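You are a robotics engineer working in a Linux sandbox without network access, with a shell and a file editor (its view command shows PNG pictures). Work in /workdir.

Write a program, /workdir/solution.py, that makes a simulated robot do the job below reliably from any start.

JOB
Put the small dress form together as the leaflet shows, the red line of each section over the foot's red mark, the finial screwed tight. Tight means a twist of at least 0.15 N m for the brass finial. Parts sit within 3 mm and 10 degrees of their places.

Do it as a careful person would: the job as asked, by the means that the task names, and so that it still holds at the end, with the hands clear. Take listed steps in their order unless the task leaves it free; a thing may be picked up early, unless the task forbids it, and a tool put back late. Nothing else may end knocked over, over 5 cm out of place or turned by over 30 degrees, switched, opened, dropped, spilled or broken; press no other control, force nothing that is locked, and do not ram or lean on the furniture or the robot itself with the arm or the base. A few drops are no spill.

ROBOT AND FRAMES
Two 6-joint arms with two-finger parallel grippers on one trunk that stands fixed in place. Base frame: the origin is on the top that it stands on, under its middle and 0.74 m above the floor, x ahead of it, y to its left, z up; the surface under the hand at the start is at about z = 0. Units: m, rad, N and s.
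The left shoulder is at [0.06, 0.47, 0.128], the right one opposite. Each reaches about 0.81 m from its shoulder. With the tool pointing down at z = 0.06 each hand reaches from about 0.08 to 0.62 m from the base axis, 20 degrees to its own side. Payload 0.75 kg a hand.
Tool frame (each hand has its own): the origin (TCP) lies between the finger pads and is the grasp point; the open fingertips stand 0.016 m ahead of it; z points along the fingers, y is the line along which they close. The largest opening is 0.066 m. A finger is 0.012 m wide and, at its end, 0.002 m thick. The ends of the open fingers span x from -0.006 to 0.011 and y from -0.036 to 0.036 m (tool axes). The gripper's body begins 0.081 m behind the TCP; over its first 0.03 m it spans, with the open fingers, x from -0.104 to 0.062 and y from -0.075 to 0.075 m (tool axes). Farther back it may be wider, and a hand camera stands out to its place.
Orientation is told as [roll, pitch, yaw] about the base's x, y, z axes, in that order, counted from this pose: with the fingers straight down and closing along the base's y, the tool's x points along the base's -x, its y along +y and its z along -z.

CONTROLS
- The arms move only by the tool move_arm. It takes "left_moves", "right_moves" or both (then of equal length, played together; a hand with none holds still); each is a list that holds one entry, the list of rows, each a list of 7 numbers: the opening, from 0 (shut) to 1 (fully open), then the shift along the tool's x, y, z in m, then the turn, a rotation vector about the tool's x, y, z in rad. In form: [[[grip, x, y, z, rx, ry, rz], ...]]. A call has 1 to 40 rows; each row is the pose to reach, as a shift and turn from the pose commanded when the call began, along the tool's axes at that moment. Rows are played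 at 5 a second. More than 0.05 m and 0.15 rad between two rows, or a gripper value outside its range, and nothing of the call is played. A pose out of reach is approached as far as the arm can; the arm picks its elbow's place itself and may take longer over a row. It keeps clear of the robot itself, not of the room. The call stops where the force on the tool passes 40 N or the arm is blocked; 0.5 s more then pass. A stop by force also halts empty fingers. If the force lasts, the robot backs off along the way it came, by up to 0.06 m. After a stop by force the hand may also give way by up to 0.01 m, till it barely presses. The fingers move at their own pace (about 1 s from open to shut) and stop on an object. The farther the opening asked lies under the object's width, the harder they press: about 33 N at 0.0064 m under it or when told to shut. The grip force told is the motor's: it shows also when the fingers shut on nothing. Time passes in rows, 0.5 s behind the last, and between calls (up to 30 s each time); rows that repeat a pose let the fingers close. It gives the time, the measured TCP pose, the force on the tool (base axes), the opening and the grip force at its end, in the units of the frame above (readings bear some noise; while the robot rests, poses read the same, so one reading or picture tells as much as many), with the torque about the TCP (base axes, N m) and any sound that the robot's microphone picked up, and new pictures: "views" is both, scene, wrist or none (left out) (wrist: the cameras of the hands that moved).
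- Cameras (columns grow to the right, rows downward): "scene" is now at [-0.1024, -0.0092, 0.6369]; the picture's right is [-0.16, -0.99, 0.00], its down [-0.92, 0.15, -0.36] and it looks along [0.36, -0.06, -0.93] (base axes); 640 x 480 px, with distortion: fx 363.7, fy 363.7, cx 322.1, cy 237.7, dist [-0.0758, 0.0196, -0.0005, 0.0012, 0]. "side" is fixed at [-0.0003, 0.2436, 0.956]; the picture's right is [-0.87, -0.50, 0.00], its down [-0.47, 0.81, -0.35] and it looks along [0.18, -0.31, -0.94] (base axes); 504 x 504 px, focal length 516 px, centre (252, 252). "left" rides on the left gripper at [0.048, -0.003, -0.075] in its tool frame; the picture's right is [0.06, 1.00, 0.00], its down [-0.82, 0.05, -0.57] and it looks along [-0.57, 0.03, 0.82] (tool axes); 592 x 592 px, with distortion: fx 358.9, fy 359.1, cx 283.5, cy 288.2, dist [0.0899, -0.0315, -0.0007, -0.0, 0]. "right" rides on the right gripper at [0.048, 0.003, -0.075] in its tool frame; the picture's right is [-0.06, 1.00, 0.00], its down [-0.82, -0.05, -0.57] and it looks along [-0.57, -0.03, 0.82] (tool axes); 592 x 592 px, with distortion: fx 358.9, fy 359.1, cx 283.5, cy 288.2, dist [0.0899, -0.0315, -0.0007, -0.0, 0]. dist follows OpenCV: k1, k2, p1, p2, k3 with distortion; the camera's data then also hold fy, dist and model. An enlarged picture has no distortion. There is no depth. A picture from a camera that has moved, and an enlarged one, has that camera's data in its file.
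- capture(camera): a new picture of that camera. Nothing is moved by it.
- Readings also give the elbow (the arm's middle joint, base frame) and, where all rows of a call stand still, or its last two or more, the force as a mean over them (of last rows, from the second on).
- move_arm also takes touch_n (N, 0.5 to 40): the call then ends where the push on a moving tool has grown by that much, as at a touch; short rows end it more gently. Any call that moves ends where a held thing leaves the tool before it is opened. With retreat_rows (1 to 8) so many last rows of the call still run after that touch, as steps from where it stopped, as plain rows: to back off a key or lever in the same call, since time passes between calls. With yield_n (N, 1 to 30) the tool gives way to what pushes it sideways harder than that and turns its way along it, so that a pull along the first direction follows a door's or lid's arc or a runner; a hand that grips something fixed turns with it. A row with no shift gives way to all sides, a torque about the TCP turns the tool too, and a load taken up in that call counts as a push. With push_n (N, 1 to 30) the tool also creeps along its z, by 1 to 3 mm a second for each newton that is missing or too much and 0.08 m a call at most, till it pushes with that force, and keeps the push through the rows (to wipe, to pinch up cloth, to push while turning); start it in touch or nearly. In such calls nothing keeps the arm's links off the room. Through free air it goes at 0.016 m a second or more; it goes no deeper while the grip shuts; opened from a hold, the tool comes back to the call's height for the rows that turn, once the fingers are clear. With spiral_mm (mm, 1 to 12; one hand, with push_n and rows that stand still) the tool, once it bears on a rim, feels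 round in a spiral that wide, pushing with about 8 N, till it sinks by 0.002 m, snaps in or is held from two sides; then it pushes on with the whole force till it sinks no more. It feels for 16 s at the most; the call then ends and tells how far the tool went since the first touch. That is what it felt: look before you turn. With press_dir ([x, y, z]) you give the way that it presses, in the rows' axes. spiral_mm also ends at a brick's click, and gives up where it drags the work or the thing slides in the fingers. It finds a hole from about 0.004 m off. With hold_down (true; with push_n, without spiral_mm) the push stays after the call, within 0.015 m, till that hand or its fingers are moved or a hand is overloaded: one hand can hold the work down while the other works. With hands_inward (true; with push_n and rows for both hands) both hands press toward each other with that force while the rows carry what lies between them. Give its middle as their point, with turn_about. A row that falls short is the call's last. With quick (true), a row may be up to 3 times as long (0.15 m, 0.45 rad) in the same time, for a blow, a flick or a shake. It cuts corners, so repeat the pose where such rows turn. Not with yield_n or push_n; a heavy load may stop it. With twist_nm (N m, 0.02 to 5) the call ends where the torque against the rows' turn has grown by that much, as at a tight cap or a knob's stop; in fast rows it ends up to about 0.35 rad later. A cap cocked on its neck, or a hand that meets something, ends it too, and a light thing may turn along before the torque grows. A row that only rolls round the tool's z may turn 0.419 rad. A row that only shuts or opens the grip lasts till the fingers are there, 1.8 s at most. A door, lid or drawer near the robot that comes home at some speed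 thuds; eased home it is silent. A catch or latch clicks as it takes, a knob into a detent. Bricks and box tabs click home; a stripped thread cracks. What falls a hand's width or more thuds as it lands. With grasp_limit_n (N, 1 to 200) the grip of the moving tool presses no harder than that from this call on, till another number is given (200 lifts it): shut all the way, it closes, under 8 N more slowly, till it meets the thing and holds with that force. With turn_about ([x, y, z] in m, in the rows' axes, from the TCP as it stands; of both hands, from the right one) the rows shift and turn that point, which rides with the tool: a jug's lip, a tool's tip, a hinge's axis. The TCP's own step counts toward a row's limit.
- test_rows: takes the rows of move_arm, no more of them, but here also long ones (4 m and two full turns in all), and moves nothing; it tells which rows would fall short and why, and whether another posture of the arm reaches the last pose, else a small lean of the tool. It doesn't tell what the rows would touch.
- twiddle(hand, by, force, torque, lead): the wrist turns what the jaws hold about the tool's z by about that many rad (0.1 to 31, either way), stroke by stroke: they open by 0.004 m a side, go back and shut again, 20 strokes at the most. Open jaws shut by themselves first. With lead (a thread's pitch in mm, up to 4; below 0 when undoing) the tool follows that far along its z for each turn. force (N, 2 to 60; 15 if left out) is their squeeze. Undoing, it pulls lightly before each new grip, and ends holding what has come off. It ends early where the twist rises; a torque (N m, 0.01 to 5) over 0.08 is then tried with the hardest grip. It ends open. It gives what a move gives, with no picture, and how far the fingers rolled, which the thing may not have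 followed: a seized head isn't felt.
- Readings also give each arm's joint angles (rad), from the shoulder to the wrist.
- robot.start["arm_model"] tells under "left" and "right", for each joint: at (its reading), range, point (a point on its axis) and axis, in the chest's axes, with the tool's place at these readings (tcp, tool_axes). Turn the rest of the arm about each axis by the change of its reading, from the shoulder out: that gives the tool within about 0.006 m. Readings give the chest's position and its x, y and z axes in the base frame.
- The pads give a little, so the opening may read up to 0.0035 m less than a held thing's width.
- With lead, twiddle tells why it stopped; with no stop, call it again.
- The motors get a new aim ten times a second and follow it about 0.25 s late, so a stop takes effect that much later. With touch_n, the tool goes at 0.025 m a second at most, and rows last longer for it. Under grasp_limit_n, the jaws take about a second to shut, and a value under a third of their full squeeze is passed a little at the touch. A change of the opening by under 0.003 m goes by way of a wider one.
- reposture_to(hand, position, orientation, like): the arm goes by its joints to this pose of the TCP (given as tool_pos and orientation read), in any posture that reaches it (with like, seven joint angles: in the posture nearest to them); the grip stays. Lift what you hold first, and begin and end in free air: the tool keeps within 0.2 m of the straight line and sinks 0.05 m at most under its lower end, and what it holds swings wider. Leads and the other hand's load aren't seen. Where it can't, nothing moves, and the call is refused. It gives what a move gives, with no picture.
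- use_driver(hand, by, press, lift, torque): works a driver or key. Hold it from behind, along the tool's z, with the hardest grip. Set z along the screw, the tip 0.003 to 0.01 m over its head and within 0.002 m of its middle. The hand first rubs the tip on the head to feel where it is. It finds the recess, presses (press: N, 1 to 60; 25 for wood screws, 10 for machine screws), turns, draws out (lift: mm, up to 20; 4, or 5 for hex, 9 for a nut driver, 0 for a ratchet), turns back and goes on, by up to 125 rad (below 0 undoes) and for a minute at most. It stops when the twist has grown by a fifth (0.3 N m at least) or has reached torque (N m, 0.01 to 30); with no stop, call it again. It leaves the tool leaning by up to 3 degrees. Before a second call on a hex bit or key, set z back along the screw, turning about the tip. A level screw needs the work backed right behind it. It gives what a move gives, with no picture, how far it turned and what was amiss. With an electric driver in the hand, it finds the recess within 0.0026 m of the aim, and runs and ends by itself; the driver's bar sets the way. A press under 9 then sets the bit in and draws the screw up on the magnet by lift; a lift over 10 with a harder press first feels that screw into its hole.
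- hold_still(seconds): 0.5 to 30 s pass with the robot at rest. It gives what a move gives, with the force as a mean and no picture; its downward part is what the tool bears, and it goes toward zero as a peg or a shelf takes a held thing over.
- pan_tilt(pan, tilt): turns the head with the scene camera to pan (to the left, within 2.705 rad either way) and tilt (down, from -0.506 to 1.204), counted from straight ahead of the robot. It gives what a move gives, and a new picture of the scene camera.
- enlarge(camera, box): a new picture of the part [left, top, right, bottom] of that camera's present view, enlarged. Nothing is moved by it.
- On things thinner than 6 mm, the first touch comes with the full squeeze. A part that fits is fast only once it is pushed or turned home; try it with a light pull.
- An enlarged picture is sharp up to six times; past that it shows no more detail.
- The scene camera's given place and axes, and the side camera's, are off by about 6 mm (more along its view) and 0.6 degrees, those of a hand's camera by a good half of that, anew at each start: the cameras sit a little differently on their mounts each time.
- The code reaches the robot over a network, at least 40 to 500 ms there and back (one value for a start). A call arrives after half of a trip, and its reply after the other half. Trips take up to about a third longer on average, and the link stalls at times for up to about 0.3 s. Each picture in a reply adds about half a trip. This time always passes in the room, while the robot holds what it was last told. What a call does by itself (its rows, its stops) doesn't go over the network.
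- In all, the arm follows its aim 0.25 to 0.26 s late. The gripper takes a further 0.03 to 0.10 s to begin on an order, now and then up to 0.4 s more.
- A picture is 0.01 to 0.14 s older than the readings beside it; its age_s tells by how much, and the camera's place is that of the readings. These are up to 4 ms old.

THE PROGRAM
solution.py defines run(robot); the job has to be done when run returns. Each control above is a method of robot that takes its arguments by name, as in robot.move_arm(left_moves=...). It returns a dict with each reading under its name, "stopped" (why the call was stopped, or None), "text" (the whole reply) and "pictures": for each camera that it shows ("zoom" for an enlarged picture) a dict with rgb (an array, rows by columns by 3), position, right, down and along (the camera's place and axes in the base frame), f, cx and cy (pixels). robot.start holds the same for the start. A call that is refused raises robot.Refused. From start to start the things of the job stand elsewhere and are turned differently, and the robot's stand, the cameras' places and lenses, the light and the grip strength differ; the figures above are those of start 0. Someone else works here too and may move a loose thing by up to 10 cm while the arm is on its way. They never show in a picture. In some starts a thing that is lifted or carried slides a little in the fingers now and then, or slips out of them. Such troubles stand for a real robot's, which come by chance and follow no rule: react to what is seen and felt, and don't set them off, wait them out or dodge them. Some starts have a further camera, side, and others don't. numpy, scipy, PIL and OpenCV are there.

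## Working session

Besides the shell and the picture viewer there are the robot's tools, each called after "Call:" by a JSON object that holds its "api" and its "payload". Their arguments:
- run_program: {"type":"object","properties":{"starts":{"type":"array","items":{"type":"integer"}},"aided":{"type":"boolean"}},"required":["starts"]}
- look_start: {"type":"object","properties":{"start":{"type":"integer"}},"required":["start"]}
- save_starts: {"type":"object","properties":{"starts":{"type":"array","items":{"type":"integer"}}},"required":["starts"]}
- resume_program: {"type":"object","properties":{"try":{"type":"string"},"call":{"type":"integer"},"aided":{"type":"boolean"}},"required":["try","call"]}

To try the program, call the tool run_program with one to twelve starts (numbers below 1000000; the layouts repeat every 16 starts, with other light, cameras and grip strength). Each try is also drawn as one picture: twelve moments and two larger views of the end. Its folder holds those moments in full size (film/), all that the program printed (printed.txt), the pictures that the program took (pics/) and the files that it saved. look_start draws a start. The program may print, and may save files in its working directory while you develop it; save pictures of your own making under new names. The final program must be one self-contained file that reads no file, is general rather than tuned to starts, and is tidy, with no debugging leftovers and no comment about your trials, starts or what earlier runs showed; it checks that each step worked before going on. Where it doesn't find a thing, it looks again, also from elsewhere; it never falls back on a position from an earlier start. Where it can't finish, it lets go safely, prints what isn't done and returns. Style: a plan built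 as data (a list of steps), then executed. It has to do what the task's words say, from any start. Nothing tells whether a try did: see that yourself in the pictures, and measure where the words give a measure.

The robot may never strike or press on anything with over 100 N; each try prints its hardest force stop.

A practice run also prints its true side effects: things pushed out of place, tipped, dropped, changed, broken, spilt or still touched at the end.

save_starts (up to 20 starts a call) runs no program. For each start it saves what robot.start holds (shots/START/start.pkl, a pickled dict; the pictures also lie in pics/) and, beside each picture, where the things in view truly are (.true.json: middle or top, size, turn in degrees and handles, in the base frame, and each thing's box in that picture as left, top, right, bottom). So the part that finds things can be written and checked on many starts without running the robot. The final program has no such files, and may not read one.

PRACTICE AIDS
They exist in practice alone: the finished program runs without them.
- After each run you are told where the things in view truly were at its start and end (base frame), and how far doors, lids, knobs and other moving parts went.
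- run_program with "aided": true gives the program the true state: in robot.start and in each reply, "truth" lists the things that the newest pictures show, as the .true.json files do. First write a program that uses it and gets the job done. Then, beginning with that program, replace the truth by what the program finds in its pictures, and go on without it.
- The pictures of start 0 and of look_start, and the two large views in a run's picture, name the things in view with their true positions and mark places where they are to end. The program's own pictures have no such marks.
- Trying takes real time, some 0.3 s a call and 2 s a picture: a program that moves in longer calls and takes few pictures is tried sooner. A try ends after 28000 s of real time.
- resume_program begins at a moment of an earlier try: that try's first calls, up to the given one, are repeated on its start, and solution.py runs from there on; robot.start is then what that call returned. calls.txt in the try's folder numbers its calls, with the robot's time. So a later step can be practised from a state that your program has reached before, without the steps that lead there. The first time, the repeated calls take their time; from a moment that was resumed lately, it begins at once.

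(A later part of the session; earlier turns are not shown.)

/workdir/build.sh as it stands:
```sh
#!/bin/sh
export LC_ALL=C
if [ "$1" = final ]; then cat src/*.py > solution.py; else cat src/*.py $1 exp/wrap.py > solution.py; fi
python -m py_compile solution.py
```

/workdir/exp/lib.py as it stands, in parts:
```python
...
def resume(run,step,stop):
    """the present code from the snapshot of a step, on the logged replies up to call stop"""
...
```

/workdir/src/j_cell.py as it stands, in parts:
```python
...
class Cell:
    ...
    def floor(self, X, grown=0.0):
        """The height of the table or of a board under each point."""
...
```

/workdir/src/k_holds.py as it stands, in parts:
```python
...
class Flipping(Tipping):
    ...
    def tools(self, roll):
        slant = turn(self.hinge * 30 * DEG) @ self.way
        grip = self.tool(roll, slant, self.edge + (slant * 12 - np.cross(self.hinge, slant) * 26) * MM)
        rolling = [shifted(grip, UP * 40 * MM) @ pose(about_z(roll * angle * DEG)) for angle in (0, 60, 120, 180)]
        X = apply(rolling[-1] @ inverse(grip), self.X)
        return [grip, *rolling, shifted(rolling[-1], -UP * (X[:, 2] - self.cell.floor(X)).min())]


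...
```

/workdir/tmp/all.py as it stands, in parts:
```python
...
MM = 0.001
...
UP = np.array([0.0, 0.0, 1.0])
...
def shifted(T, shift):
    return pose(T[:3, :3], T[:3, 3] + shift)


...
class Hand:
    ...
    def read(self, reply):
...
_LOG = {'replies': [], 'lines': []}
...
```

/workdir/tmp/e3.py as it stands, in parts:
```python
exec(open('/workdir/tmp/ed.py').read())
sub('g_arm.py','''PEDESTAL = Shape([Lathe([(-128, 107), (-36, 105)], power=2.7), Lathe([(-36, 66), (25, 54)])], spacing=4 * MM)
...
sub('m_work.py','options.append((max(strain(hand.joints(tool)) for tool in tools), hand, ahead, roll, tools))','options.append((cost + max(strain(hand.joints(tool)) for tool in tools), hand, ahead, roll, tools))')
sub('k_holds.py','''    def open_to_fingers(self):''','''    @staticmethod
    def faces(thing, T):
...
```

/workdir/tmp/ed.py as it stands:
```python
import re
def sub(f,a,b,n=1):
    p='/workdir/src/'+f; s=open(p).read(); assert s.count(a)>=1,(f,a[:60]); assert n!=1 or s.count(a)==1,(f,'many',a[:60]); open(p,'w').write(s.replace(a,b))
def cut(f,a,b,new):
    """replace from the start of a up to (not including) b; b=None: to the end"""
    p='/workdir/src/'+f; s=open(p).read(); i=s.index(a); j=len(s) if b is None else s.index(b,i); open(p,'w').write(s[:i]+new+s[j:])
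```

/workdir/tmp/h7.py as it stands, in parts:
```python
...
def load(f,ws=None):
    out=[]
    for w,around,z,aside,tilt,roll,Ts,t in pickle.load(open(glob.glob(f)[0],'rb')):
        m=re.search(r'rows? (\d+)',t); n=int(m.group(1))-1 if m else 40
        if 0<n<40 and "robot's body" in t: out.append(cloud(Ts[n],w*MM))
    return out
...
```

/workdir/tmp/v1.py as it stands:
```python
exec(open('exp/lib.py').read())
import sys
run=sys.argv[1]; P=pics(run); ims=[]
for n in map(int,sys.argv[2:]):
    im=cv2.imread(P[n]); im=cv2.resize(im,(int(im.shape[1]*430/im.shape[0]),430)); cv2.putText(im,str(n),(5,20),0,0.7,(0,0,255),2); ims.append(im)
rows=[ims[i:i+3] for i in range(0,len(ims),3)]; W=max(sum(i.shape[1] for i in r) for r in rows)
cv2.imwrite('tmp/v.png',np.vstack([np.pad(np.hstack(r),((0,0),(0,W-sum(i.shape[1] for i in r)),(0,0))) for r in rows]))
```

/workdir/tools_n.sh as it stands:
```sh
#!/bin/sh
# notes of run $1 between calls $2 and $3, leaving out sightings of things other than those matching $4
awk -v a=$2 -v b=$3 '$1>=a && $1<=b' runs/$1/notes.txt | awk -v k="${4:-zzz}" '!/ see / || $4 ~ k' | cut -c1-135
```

```bash
cd /workdir && export LC_ALL=C OMP_NUM_THREADS=1 && ./tools_n.sh 044_start120 9 106 bust | grep -v -E "front|cand|CHECK|CARRY|HELP"
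```

```text
  9   find bust True (258 152 32) tilt 113
 10   move left 1 to (274 76 141) err (1.9 1.5 2.3)(0.0 -0.1 -0.0) F (0 0 0)
 11    cast (5.04 -0.00 0.05)
 11    see hand bust True 0.89 n168 d2.1 (0.8 0.1 -0.1)(0.5 -0.4 0.1)
 12   move left 1 to (331 470 278) err (0.8 -0.2 -0.3)(-0.0 -0.2 0.3) F (0 -0 1)
 12   MOVE Swivelling left heading 99 turn -90 tilt 113 -1
 13   grip left 50.0 -> 50.1
 14   move left 1 to (259 152 141) err (0.3 0.5 -0.4)(0.1 0.1 -0.0) F (0 1 0)
 15    see hand bust True 0.91 n130 d0.7 (-0.0 0.4 -0.3)(-0.0 -0.3 0.0)
 16   move left 1 to (259 152 83) err (0.5 -0.1 0.1)(-0.2 -0.1 -0.0) F (-1 1 -1)
 18   move left 1 to (260 149 73) err (1.3 -3.3 2.4)(-0.6 -0.6 0.3) F (2 -3 4)
 20   grip left 50.0 -> 50.4
 21   move left 1 to (259 150 127) err (-0.4 0.2 -1.0)(0.0 0.0 0.0) F (-1 1 -0)
 22   move left 1 to (330 470 278) err (-0.3 -0.1 0.4)(-0.0 -0.1 0.1) F (-0 0 -1)
 30   find bust True (254 151 32) tilt 113
 31   move left 1 to (198 96 139) err (-0.3 -1.1 0.5)(-0.1 -0.1 0.1) F (-1 2 -1)
 32    cast (4.91 -0.00 0.05)
 32    see hand bust True 0.82 n171 d1.9 (0.5 0.0 -0.7)(0.4 -0.2 -0.0)
 33   move left 1 to (330 468 278) err (0.1 -1.7 -0.0)(-0.0 -0.0 0.2) F (0 -2 -0)
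 33   MOVE Swivelling left heading 41 turn -30 tilt 113 -1
 34   grip left 50.0 -> 50.1
 35   move left 1 to (255 152 140) err (0.0 0.3 -0.6)(0.1 0.1 -0.2) F (-0 -0 -1)
 36    see hand bust True 0.82 n138 d0.8 first 0.80 (0.5 0.3 -0.1)(-0.1 -0.2 0.1)
 37   move left 1 to (257 154 83) err (1.8 1.9 0.6)(0.1 0.0 0.1) F (-1 1 -0)
 38   move left 1 to (255 152 83) err (0.0 -0.1 -0.0)(0.2 0.2 -0.0) F (0 -0 -1)
 39   move left 1 to (255 148 74) err (-0.4 -4.1 3.2)(-1.0 -0.5 -0.1) F (1 -1 3)
 41   grip left 50.0 -> 50.7
 42   move left 1 to (254 148 127) err (-0.0 -0.2 -1.9)(0.1 0.2 0.2) F (0 -2 1)
 43   move left 1 to (330 469 280) err (0.1 -0.6 1.7)(-0.0 -0.4 -0.1) F (0 -0 3)
 51   find bust True (255 149 33) tilt 113
 52   move left 1 to (183 123 137) err (2.1 1.3 -1.5)(0.2 -0.2 -0.2) F (1 -2 -0)
 53    cast (4.98 -0.01 0.05)
 53    see hand bust True 0.74 n174 d1.9 (0.7 0.2 -0.2)(0.3 -0.5 -0.1)
 54   move left 1 to (330 470 280) err (0.4 -0.5 1.9)(-0.1 -0.4 0.1) F (0 -0 -0)
 55   move right 2 to (144 120 98) err (1.5 0.7 3.8)(0.3 0.0 -0.2) F (-0 -6 -1)
 56    cast (4.92 0.01 0.07)
 56    see hand bust True 0.74 n167 d1.2 (-0.1 -0.6 0.0)(-0.0 -0.0 0.1)
 57   move right 2 to (331 -470 277) err (1.3 0.4 -1.0)(0.1 0.0 -0.0) F (1 -0 -0)
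 57   MOVE Flipping left heading 17 turn 0 tilt 113 1
 58   grip left 66.0 -> 66.0
 59   move left 2 to (231 143 108) err (0.3 0.9 -0.4)(0.2 0.2 0.1) F (-0 1 -0)
 60    see hand bust True 0.83 n120 d0.7 (-0.1 0.3 -0.2)(0.2 0.1 0.1)
 61   move left 1 to (229 141 47) err (-1.2 -0.6 1.5)(0.1 -0.1 -0.4) F (-1 0 0)
 62   move left 1 to (229 141 47) err (-0.8 -1.2 1.2)(-0.2 -0.1 -0.1) F (-1 1 4)
 63   move left 1 to (230 141 47) err (-0.4 -1.2 1.1)(-0.0 -0.2 -0.4) F (-1 -1 5)
 64   grip left 0.0 -> 49.2
 68   move left 1 to (233 139 68) err (2.7 -2.9 8.4)(-0.5 -1.3 -0.6) F (-2 -0 12)
 70   grip left 66.0 -> 66.0
 71   move left 1 to (187 130 89) err (0.9 1.7 -1.8)(0.1 -0.1 0.2) F (-1 2 -0)
 73   move left 1 to (330 470 278) err (-0.2 0.4 -0.4)(0.1 -0.0 0.3) F (-0 -0 -0)
 81   find bust True (243 151 36) tilt 100
 82   move left 1 to (310 193 142) err (-0.3 1.0 -0.3)(0.0 0.1 0.0) F (0 1 -1)
 83    cast (5.21 -0.00 0.04)
 83    see hand bust True 0.88 n196 d2.0 (0.4 0.3 -0.7)(-0.2 0.4 0.1)
 84   move left 1 to (331 470 279) err (0.9 -0.2 0.5)(-0.1 -0.3 -0.1) F (0 -0 -1)
 84 MAKE_ROOM bust  378s
 84 PUSH bust  381s
 84   push left (192.6 121.8 27.2) (0.6 0.4 -0.7) (52.0 30.0 0.0)
 85   grip left 0.0 -> 0.0
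 87   move left 2 to (193 122 88) err (-0.1 0.3 0.6)(-0.4 0.1 0.2) F (-0 0 -0)
 88    see hand bust True 0.87 n173 d0.7 (-0.0 -0.2 -0.1)(0.1 -0.3 -0.1)
 89   move left 1 to (193 122 27) err (0.2 0.3 0.5)(0.1 -0.1 -0.0) F (-0 1 0)
 90   move left 1 to (251 156 25) err (-0.4 -0.3 -1.9)(0.1 -0.1 -0.1) F (0 0 -2)
 91   move left 1 to (251 155 26) err (-0.3 -0.6 -0.8)(0.2 -0.0 -0.1) F (-0 -0 0)
 92   move left 1 to (222 139 53) err (-0.4 -0.3 -0.8)(0.1 -0.1 0.1) F (-1 -2 -0)
 94   move left 2 to (330 471 279) err (0.2 1.1 0.6)(0.0 -0.2 0.2) F (1 0 1)
 95   grip left 66.0 -> 66.0
103   find bust True (290 181 34) tilt 89
104   move left 1 to (223 143 139) err (2.2 0.0 -1.7)(0.3 -0.0 -0.3) F (1 -1 0)
105    cast (4.95 -0.00 0.05)
105    see hand bust True 0.82 n209 d2.2 (-0.3 -0.1 0.4)(0.2 0.1 -0.0)
106   move left 1 to (329 470 278) err (-0.8 -0.0 -0.1)(-0.0 -0.1 -0.1) F (-0 0 -1)
```

```bash
cd /workdir && export LC_ALL=C OMP_NUM_THREADS=1 && python - <<'E'
exec(open('/workdir/tmp/ed.py').read())
sub('k_holds.py','shifted(rolling[-1], -UP * (X[:, 2] - self.cell.floor(X)).min())]','shifted(rolling[-1], UP * (5 * MM - (X[:, 2] - self.cell.floor(X)).min()))]')
E
./build.sh; awk 'length>120{print FILENAME": "FNR}' src/*.py; cat > tmp/h13.py <<'E'
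exec(open('exp/lib.py').read())
import sys
b=resume(sys.argv[1],8,int(sys.argv[2]))
print('\n'.join(l[:130] for l in _LOG['lines'] if int(l.split()[0])>=int(sys.argv[3]) and ('bust' in l or 'slid' in l or 'grip' in l)))
E
(python tmp/h13.py 037_start120 233 224 > tmp/a.out 2>&1 &  python tmp/h13.py 037_start129 210 185 > tmp/b.out 2>&1; wait); cat tmp/a.out; echo; cat tmp/b.out; ./tools_n.sh 037_start129 185 215 bust | grep -E "bust|grip"
```

```text
Trying to slide on the bust section: the bust has slid too far down in the fingers.
DIVERGED at 229 enlarge move_arm
224   grip left 0.0 -> 52.8
226    see hand bust True 0.91 n152 d1.9 (0.1 0.4 0.0)(-0.5 0.4 -1.1)
226 SLIDE_ON left bust 3s
226 BRING_OVER left bust  3s
227 LINE_UP left bust 4s
228   slid 44
228    see hand bust True 0.91 n169 d4.5 first 0.73 (-5.6 2.8 -13.3)(12.7 4.8 -7.5)
228 TROUBLE the bust has slid too far down in the fingers

DIVERGED at 183 capture move_arm

189   grip left 0.0 -> 53.0
191    see hand bust True 0.83 n324 d1.9 first 0.15 (0.8 1.7 -24.2)(-0.1 -0.1 -1.3)
193    see hand bust True 0.83 n316 d1.1 (-0.4 0.4 -1.3)(-2.1 -1.2 0.2)
196   grip left 66.0 -> 66.0
198    see hand bust True 0.95 n275 d2.5 (-0.0 -0.6 0.1)(-0.2 -0.1 -0.0)
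201    see scene bust True 0.90 n115 d0.6 (0.1 0.1 -0.1)(-0.0 -0.0 0.0)
201  choose bust left angle 45 (-1.4 -4.2 27.4) direct
201 PICK  bust  995s
201 APPROACH  bust 995s
202   grip left 66.0 -> 66.0
204    see hand bust True 0.83 n160 d0.7 (-1.0 -0.3 -0.2)(0.0 0.1 0.1)
207   grip left 0.0 -> 53.0
209    see hand bust False 0.49 n133 d1.9 first 0.15 (1.3 -1.2 -31.3)(0.1 -3.0 0.5)
209 TROUBLE the bust isn't seen in the fingers
212   grip left 66.0 -> 66.0
215 FIT bust 1048s
```

```bash
cd /workdir && export LC_ALL=C OMP_NUM_THREADS=1 && ./tools_n.sh 037_start129 180 235 bust | grep -v "see scene"; python - <<'E'
import pickle
L=pickle.load(open('runs/037_start129/log.pkl','rb'))
for n in list(range(188,197))+list(range(206,213))+list(range(222,232)):
    nm,k,r=L['replies'][n-1]; print(n,nm,r.get('left_grip_width'),r.get('left_finger_force'),r.get('clock'))
E
python tmp/v1.py 037_start129 191 209
```

```text
180   move left 1 to (329 469 277) err (-1.2 -0.5 -1.4)(0.1 0.2 -0.0) F (1 -0 2)
180  choose bust left angle -30 (1.0 -4.2 27.7) (142 216 8)
180 PICK  bust  909s
180 APPROACH  bust 909s
181   grip left 66.0 -> 66.0
182   move left 2 to (-7 313 75) err (0.6 1.2 -0.4)(-0.1 0.2 0.1) F (-0 0 2)
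183    see hand bust True 0.83 n322 d0.9 (0.4 -0.7 0.9)(0.0 0.1 -0.2)
184   move left 1 to (-7 312 75) err (-0.3 0.5 -0.7)(0.3 -0.0 -0.3) F (-1 1 -1)
185   move left 1 to (17 324 29) err (0.5 -1.9 0.5)(0.0 -0.3 0.2) F (-0 -4 -0)
186   move left 1 to (16 327 27) err (-0.1 0.8 -0.9)(0.1 0.1 -0.2) F (-1 -2 -1)
187   move left 1 to (16 326 29) err (-0.1 -0.2 0.9)(-0.2 0.2 0.1) F (-1 -1 0)
188   move left 1 to (16 326 27) err (-0.5 -0.1 -0.4)(0.0 0.1 0.2) F (-0 1 -0)
189   grip left 0.0 -> 53.0
190   move left 1 to (15 326 68) err (-0.5 0.4 0.2)(-0.1 0.2 -0.0) F (0 -2 -2)
191    see hand bust True 0.83 n324 d1.9 first 0.15 (0.8 1.7 -24.2)(-0.1 -0.1 -1.3)
191 SET_DOWN left  953s
192   move left 1 to (138 218 99) err (0.0 0.2 -0.1)(0.2 0.0 -0.3) F (0 0 -1)
193    see hand bust True 0.83 n316 d1.1 (-0.4 0.4 -1.3)(-2.1 -1.2 0.2)
194   move left 1 to (138 217 65) err (-0.2 0.4 -0.7)(-0.2 0.0 0.3) F (0 1 -1)
195   move left 1 to (138 216 62) err (-0.3 -0.0 1.8)(0.1 0.0 -0.2) F (-0 1 4)
195 LET_GO left 971s
196   grip left 66.0 -> 66.0
197   move left 1 to (117 200 109) err (1.0 -0.3 -0.2)(0.0 -0.2 -0.1) F (0 0 -0)
198    see hand bust True 0.95 n275 d2.5 (-0.0 -0.6 0.1)(-0.2 -0.1 -0.0)
199   move left 1 to (329 469 277) err (-0.8 -0.4 -0.9)(-0.1 -0.0 0.1) F (-1 0 -0)
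199 CHECK_TABLE 990s
201  choose bust left angle 45 (-1.4 -4.2 27.4) direct
201 PICK  bust  995s
201 APPROACH  bust 995s
202   grip left 66.0 -> 66.0
203   move left 1 to (175 239 75) err (0.1 -0.6 0.2)(-0.0 0.1 -0.3) F (1 -1 -0)
204    see hand bust True 0.83 n160 d0.7 (-1.0 -0.3 -0.2)(0.0 0.1 0.1)
205   move left 1 to (142 221 36) err (1.2 0.4 0.2)(-0.3 0.0 -0.1) F (2 0 -0)
206   move left 1 to (141 220 35) err (-0.1 -0.6 -0.2)(-0.2 -0.1 -0.0) F (1 -1 -1)
207   grip left 0.0 -> 53.0
208   move left 1 to (140 220 76) err (-0.2 -0.0 0.8)(-0.1 -0.1 0.1) F (1 -0 -0)
209    see hand bust False 0.49 n133 d1.9 first 0.15 (1.3 -1.2 -31.3)(0.1 -3.0 0.5)
209 TROUBLE the bust isn't seen in the fingers
209 RECOVER 1026s
209 PUT_BACK left 1026s
210   move left 1 to (142 220 75) err (0.9 -0.4 0.2)(-0.1 0.1 -0.1) F (-0 -1 0)
211 move_arm STOPPED stopped in row 4 (left hand): the force on the tool changed by as much as was asked; the commanded pose now lies o
211 TROUBLE the left hand was stopped in row 4 (left hand): the force on the tool changed by as much as was asked; the commanded pose n
211 LET_GO left 1032s
212   grip left 66.0 -> 66.0
213   move left 1 to (172 241 113) err (-2.5 1.4 -0.0)(0.8 0.5 -0.6) F (1 0 0)
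214   move left 1 to (334 467 279) err (4.5 -2.8 1.1)(0.8 0.3 -0.3) F (-1 -0 -1)
215 FIT bust 1048s
215 CHECK_TABLE 1048s
223    cand bust 0.93
223   find bust True (132 215 44) tilt 0
224   move left 1 to (92 282 153) err (-0.2 -1.3 2.4)(-0.5 -0.2 -0.1) F (0 0 1)
225    cast (5.03 0.01 0.07)
225    see hand bust True 0.88 n186 d0.8 (-0.1 -0.5 0.3)(0.1 -0.0 0.2)
226   move left 1 to (330 469 276) err (-0.4 -1.0 -1.6)(-0.0 0.3 -0.2) F (-2 -0 -3)
226 FETCH bust 1098s
226 BRING_WITHIN_REACH bust 1098s
226   awkward bust 0.24
226 STAND_UP bust 1098s
226  choose bust left angle 45 (-1.4 -4.2 27.4) direct
226 PICK  bust  1100s
226 APPROACH  bust 1100s
227   grip left 66.0 -> 66.0
228   move left 1 to (167 233 74) err (-0.4 0.1 0.1)(0.0 0.2 -0.0) F (-1 1 -1)
229    see hand bust True 0.85 n169 d0.6 (-0.1 0.1 -0.0)(-0.0 -0.0 0.1)
230   move left 1 to (133 214 36) err (0.3 -1.1 0.8)(-0.1 0.1 0.1) F (1 -1 -1)
231   move left 1 to (133 217 35) err (-0.5 1.7 -0.7)(0.1 0.0 0.1) F (-1 1 0)
232   move left 1 to (134 215 35) err (0.5 0.1 -0.7)(0.2 0.2 -0.0) F (-0 -0 -1)
233   grip left 0.0 -> 53.0
234   move left 1 to (134 215 75) err (0.3 0.2 0.4)(0.3 0.3 -0.3) F (-1 1 -2)
235    see hand bust True 0.86 n157 d1.9 first 0.24 (-5.1 -1.7 -22.1)(1.5 -2.2 5.3)
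235 SLIDE_ON left bust 1131s
235 BRING_OVER left bust  1131s
188 move_arm 0.066 0.1 488.4
189 move_arm 0.053 23.3 489.9
190 move_arm 0.0512 22.8 492.5
191 capture None None None
192 move_arm 0.05 23.6 497.3
193 capture None None None
194 move_arm 0.05 22.5 500.0
195 move_arm 0.05 23.5 502.2
196 move_arm 0.066 0.0 504.0
206 move_arm 0.066 0.0 530.0
207 move_arm 0.053 23.0 531.4
208 move_arm 0.0442 22.9 534.5
209 capture None None None
210 move_arm 0.0442 22.8 537.5
211 move_arm 0.0442 22.3 538.9
212 move_arm 0.066 0.0 540.5
222 enlarge None None None
223 enlarge None None None
224 move_arm 0.066 0.0 564.5
225 capture None None None
226 move_arm 0.066 0.0 570.5
227 move_arm 0.066 0.1 572.8
228 move_arm 0.066 0.0 580.4
229 capture None None None
230 move_arm 0.066 0.1 583.5
231 move_arm 0.066 0.0 585.5
```

View /workdir/tmp/v.png

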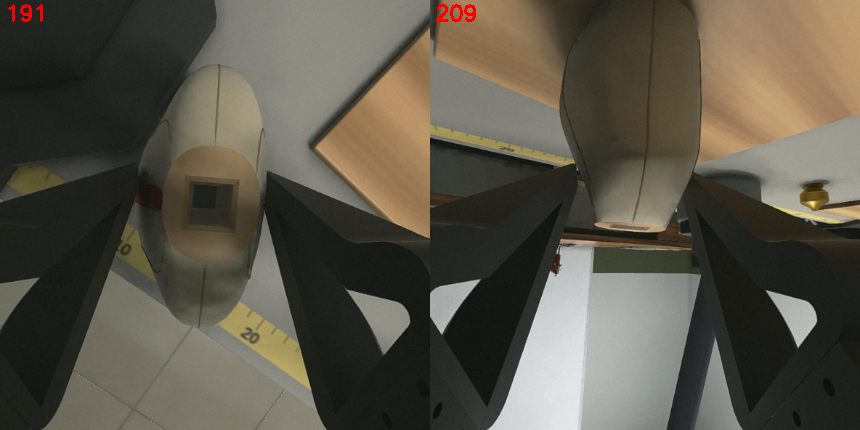

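```bash
cd /workdir && export LC_ALL=C OMP_NUM_THREADS=1 && python - <<'E'
import glob,re,os,pickle
for d in sorted(glob.glob('runs/03[347]_*')):
    p=d+'/notes.txt'
    L=open(p).read().split('\n'); R=pickle.load(open(d+'/log.pkl','rb'))['replies']
    out=[];held=None;F=[]
    for l in L:
        w=l.split()
        if len(w)<2: continue
        if w[1]=='PICK': part=w[2]; held=None; st=1
        if w[1]=='grip' and w[3]=='0.0' and 'part' in globals() and st==1:
            held=part; st=0; r=R[int(w[0])-1][2]; F.append(r[w[2]+'_finger_force']); out.append('| '+part[:2]); k=0
        if w[1] in('LET_GO','RUN_DOWN'): held=None
        if held and w[1:4]==['see','hand',held]:
            v=[float(x) for x in re.findall(r'\(([^)]*)\)',l)[0].split()]; k+=1
            if abs(v[2])>3.5 or w[4]!='True': out.append('%d:%.0f%s'%(k,v[2],'' if w[4]=='True' else '?'))
        if 'TROUBLE' in l and ('left the tool' in l or 'slipped' in l): out.append('DROP@%d'%k); held=None
    print(d[14:],'%.0fN'%(sum(F)/max(1,len(F))),' '.join(out))
E
```

```text
100 33N | po | co | hi | hi | wa 2:-4 | wa | bu | ne | pl | fi | fi
101 27N | po | co | hi | hi | wa | wa | wa | bu | ne | pl | pl | fi 2:-4 | fi
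102 33N | po | co | hi | hi | wa | wa | bu | ne | pl | fi | fi 4:-8 5:-10 | fi | fi 4:-8 | fi | fi | fi
103 32N | po | co | hi | hi | wa | wa DROP@1 | wa | bu 2:-6 | ne | pl | fi
104 33N | po | co | hi | hi | wa | bu | ne | pl | fi 2:-8
105 33N | po | co | hi | hi | wa | bu | ne | pl | fi | fi | fi
106 33N | po | co | hi | hi | wa | wa | bu | bu | ne | pl | fi
107 30N | po | co | hi | wa | wa | bu | ne | pl | fi | fi 1:4
96 28N | po | co | hi | hi | wa | bu | bu | ne | pl | fi
97 33N | po | co | hi | wa | bu | bu | ne | pl | fi
98 29N | po | co | hi | wa 2:-4 | wa | bu | ne | pl | fi 1:5
99 29N | po | co | hi 1:-30 | hi | wa | bu | ne | pl | fi | fi
102 33N | po | co | hi 2:-12 | hi | wa | wa | wa 2:-4 | wa
104 33N | po | co | hi | hi | wa DROP@1 | wa | bu | ne | pl | fi
108 33N | po | co | hi | hi 1:4 | wa | wa | bu | bu | ne | pl | fi
109 23N | po | co | hi | hi | wa | bu | bu | ne
110 33N | po | co | hi | hi | wa | bu 2:-5 | ne | pl | fi
111 20N | po | co | hi | wa | wa | bu | ne | pl | fi
112 33N | po | co | hi 2:-4 | hi | wa | bu | bu | ne | pl | fi DROP@1 | fi | fi | fi 1:4
113 33N | po | co | hi | wa | bu | bu | ne | pl | fi
114 33N | po | co | hi | wa | wa | bu | ne | pl | fi 1:4
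115 30N | po | co | hi | hi | wa | bu | ne | pl | fi | fi
116 32N | po | co | hi | hi 2:-4 | wa | wa | bu | ne | pl | fi DROP@1 | fi | fi | fi
117 33N | po | co | hi | hi | wa | wa | bu | bu | ne | pl | pl | fi | fi
118 33N | po | co | hi | hi | wa 2:-4 | wa | bu | ne | pl | fi | fi 1:4
119 29N | po | co | hi | hi 1:-26 DROP@1 | hi | wa 1:-11 | wa DROP@1 | wa | bu | ne | pl | fi
120 28N | po | co | hi | hi DROP@1 | hi | wa | bu 2:13 3:-12? DROP@3
121 33N | po | co | hi | hi | hi | wa | bu | ne | pl | fi | fi | fi | fi
122 33N | po | co DROP@1
123 26N | po | co | hi | wa 1:-4 | wa | bu | ne | pl | fi | fi 1:4
124 33N | po | co | hi | hi | wa | wa | bu | bu | ne | pl | fi
125 33N | po | co | hi 1:-13 | hi | wa 4:-5 | bu | bu | ne | pl | fi | fi
126 33N | po | co | hi | hi | wa | bu | ne | pl | fi
127 25N | po | co | hi | wa | wa | bu | ne | pl | fi
128 33N | po | co | hi | hi 2:-4 | wa | bu | bu | ne | pl | fi
129 23N | po | co | hi | wa | bu 1:-24 | bu 1:-31? | bu 1:-22 | ne | pl | fi
```

```bash
cd /workdir && export LC_ALL=C && ./build.sh && cp -r src old/src_ctx11b
```

```text
(no output)
```

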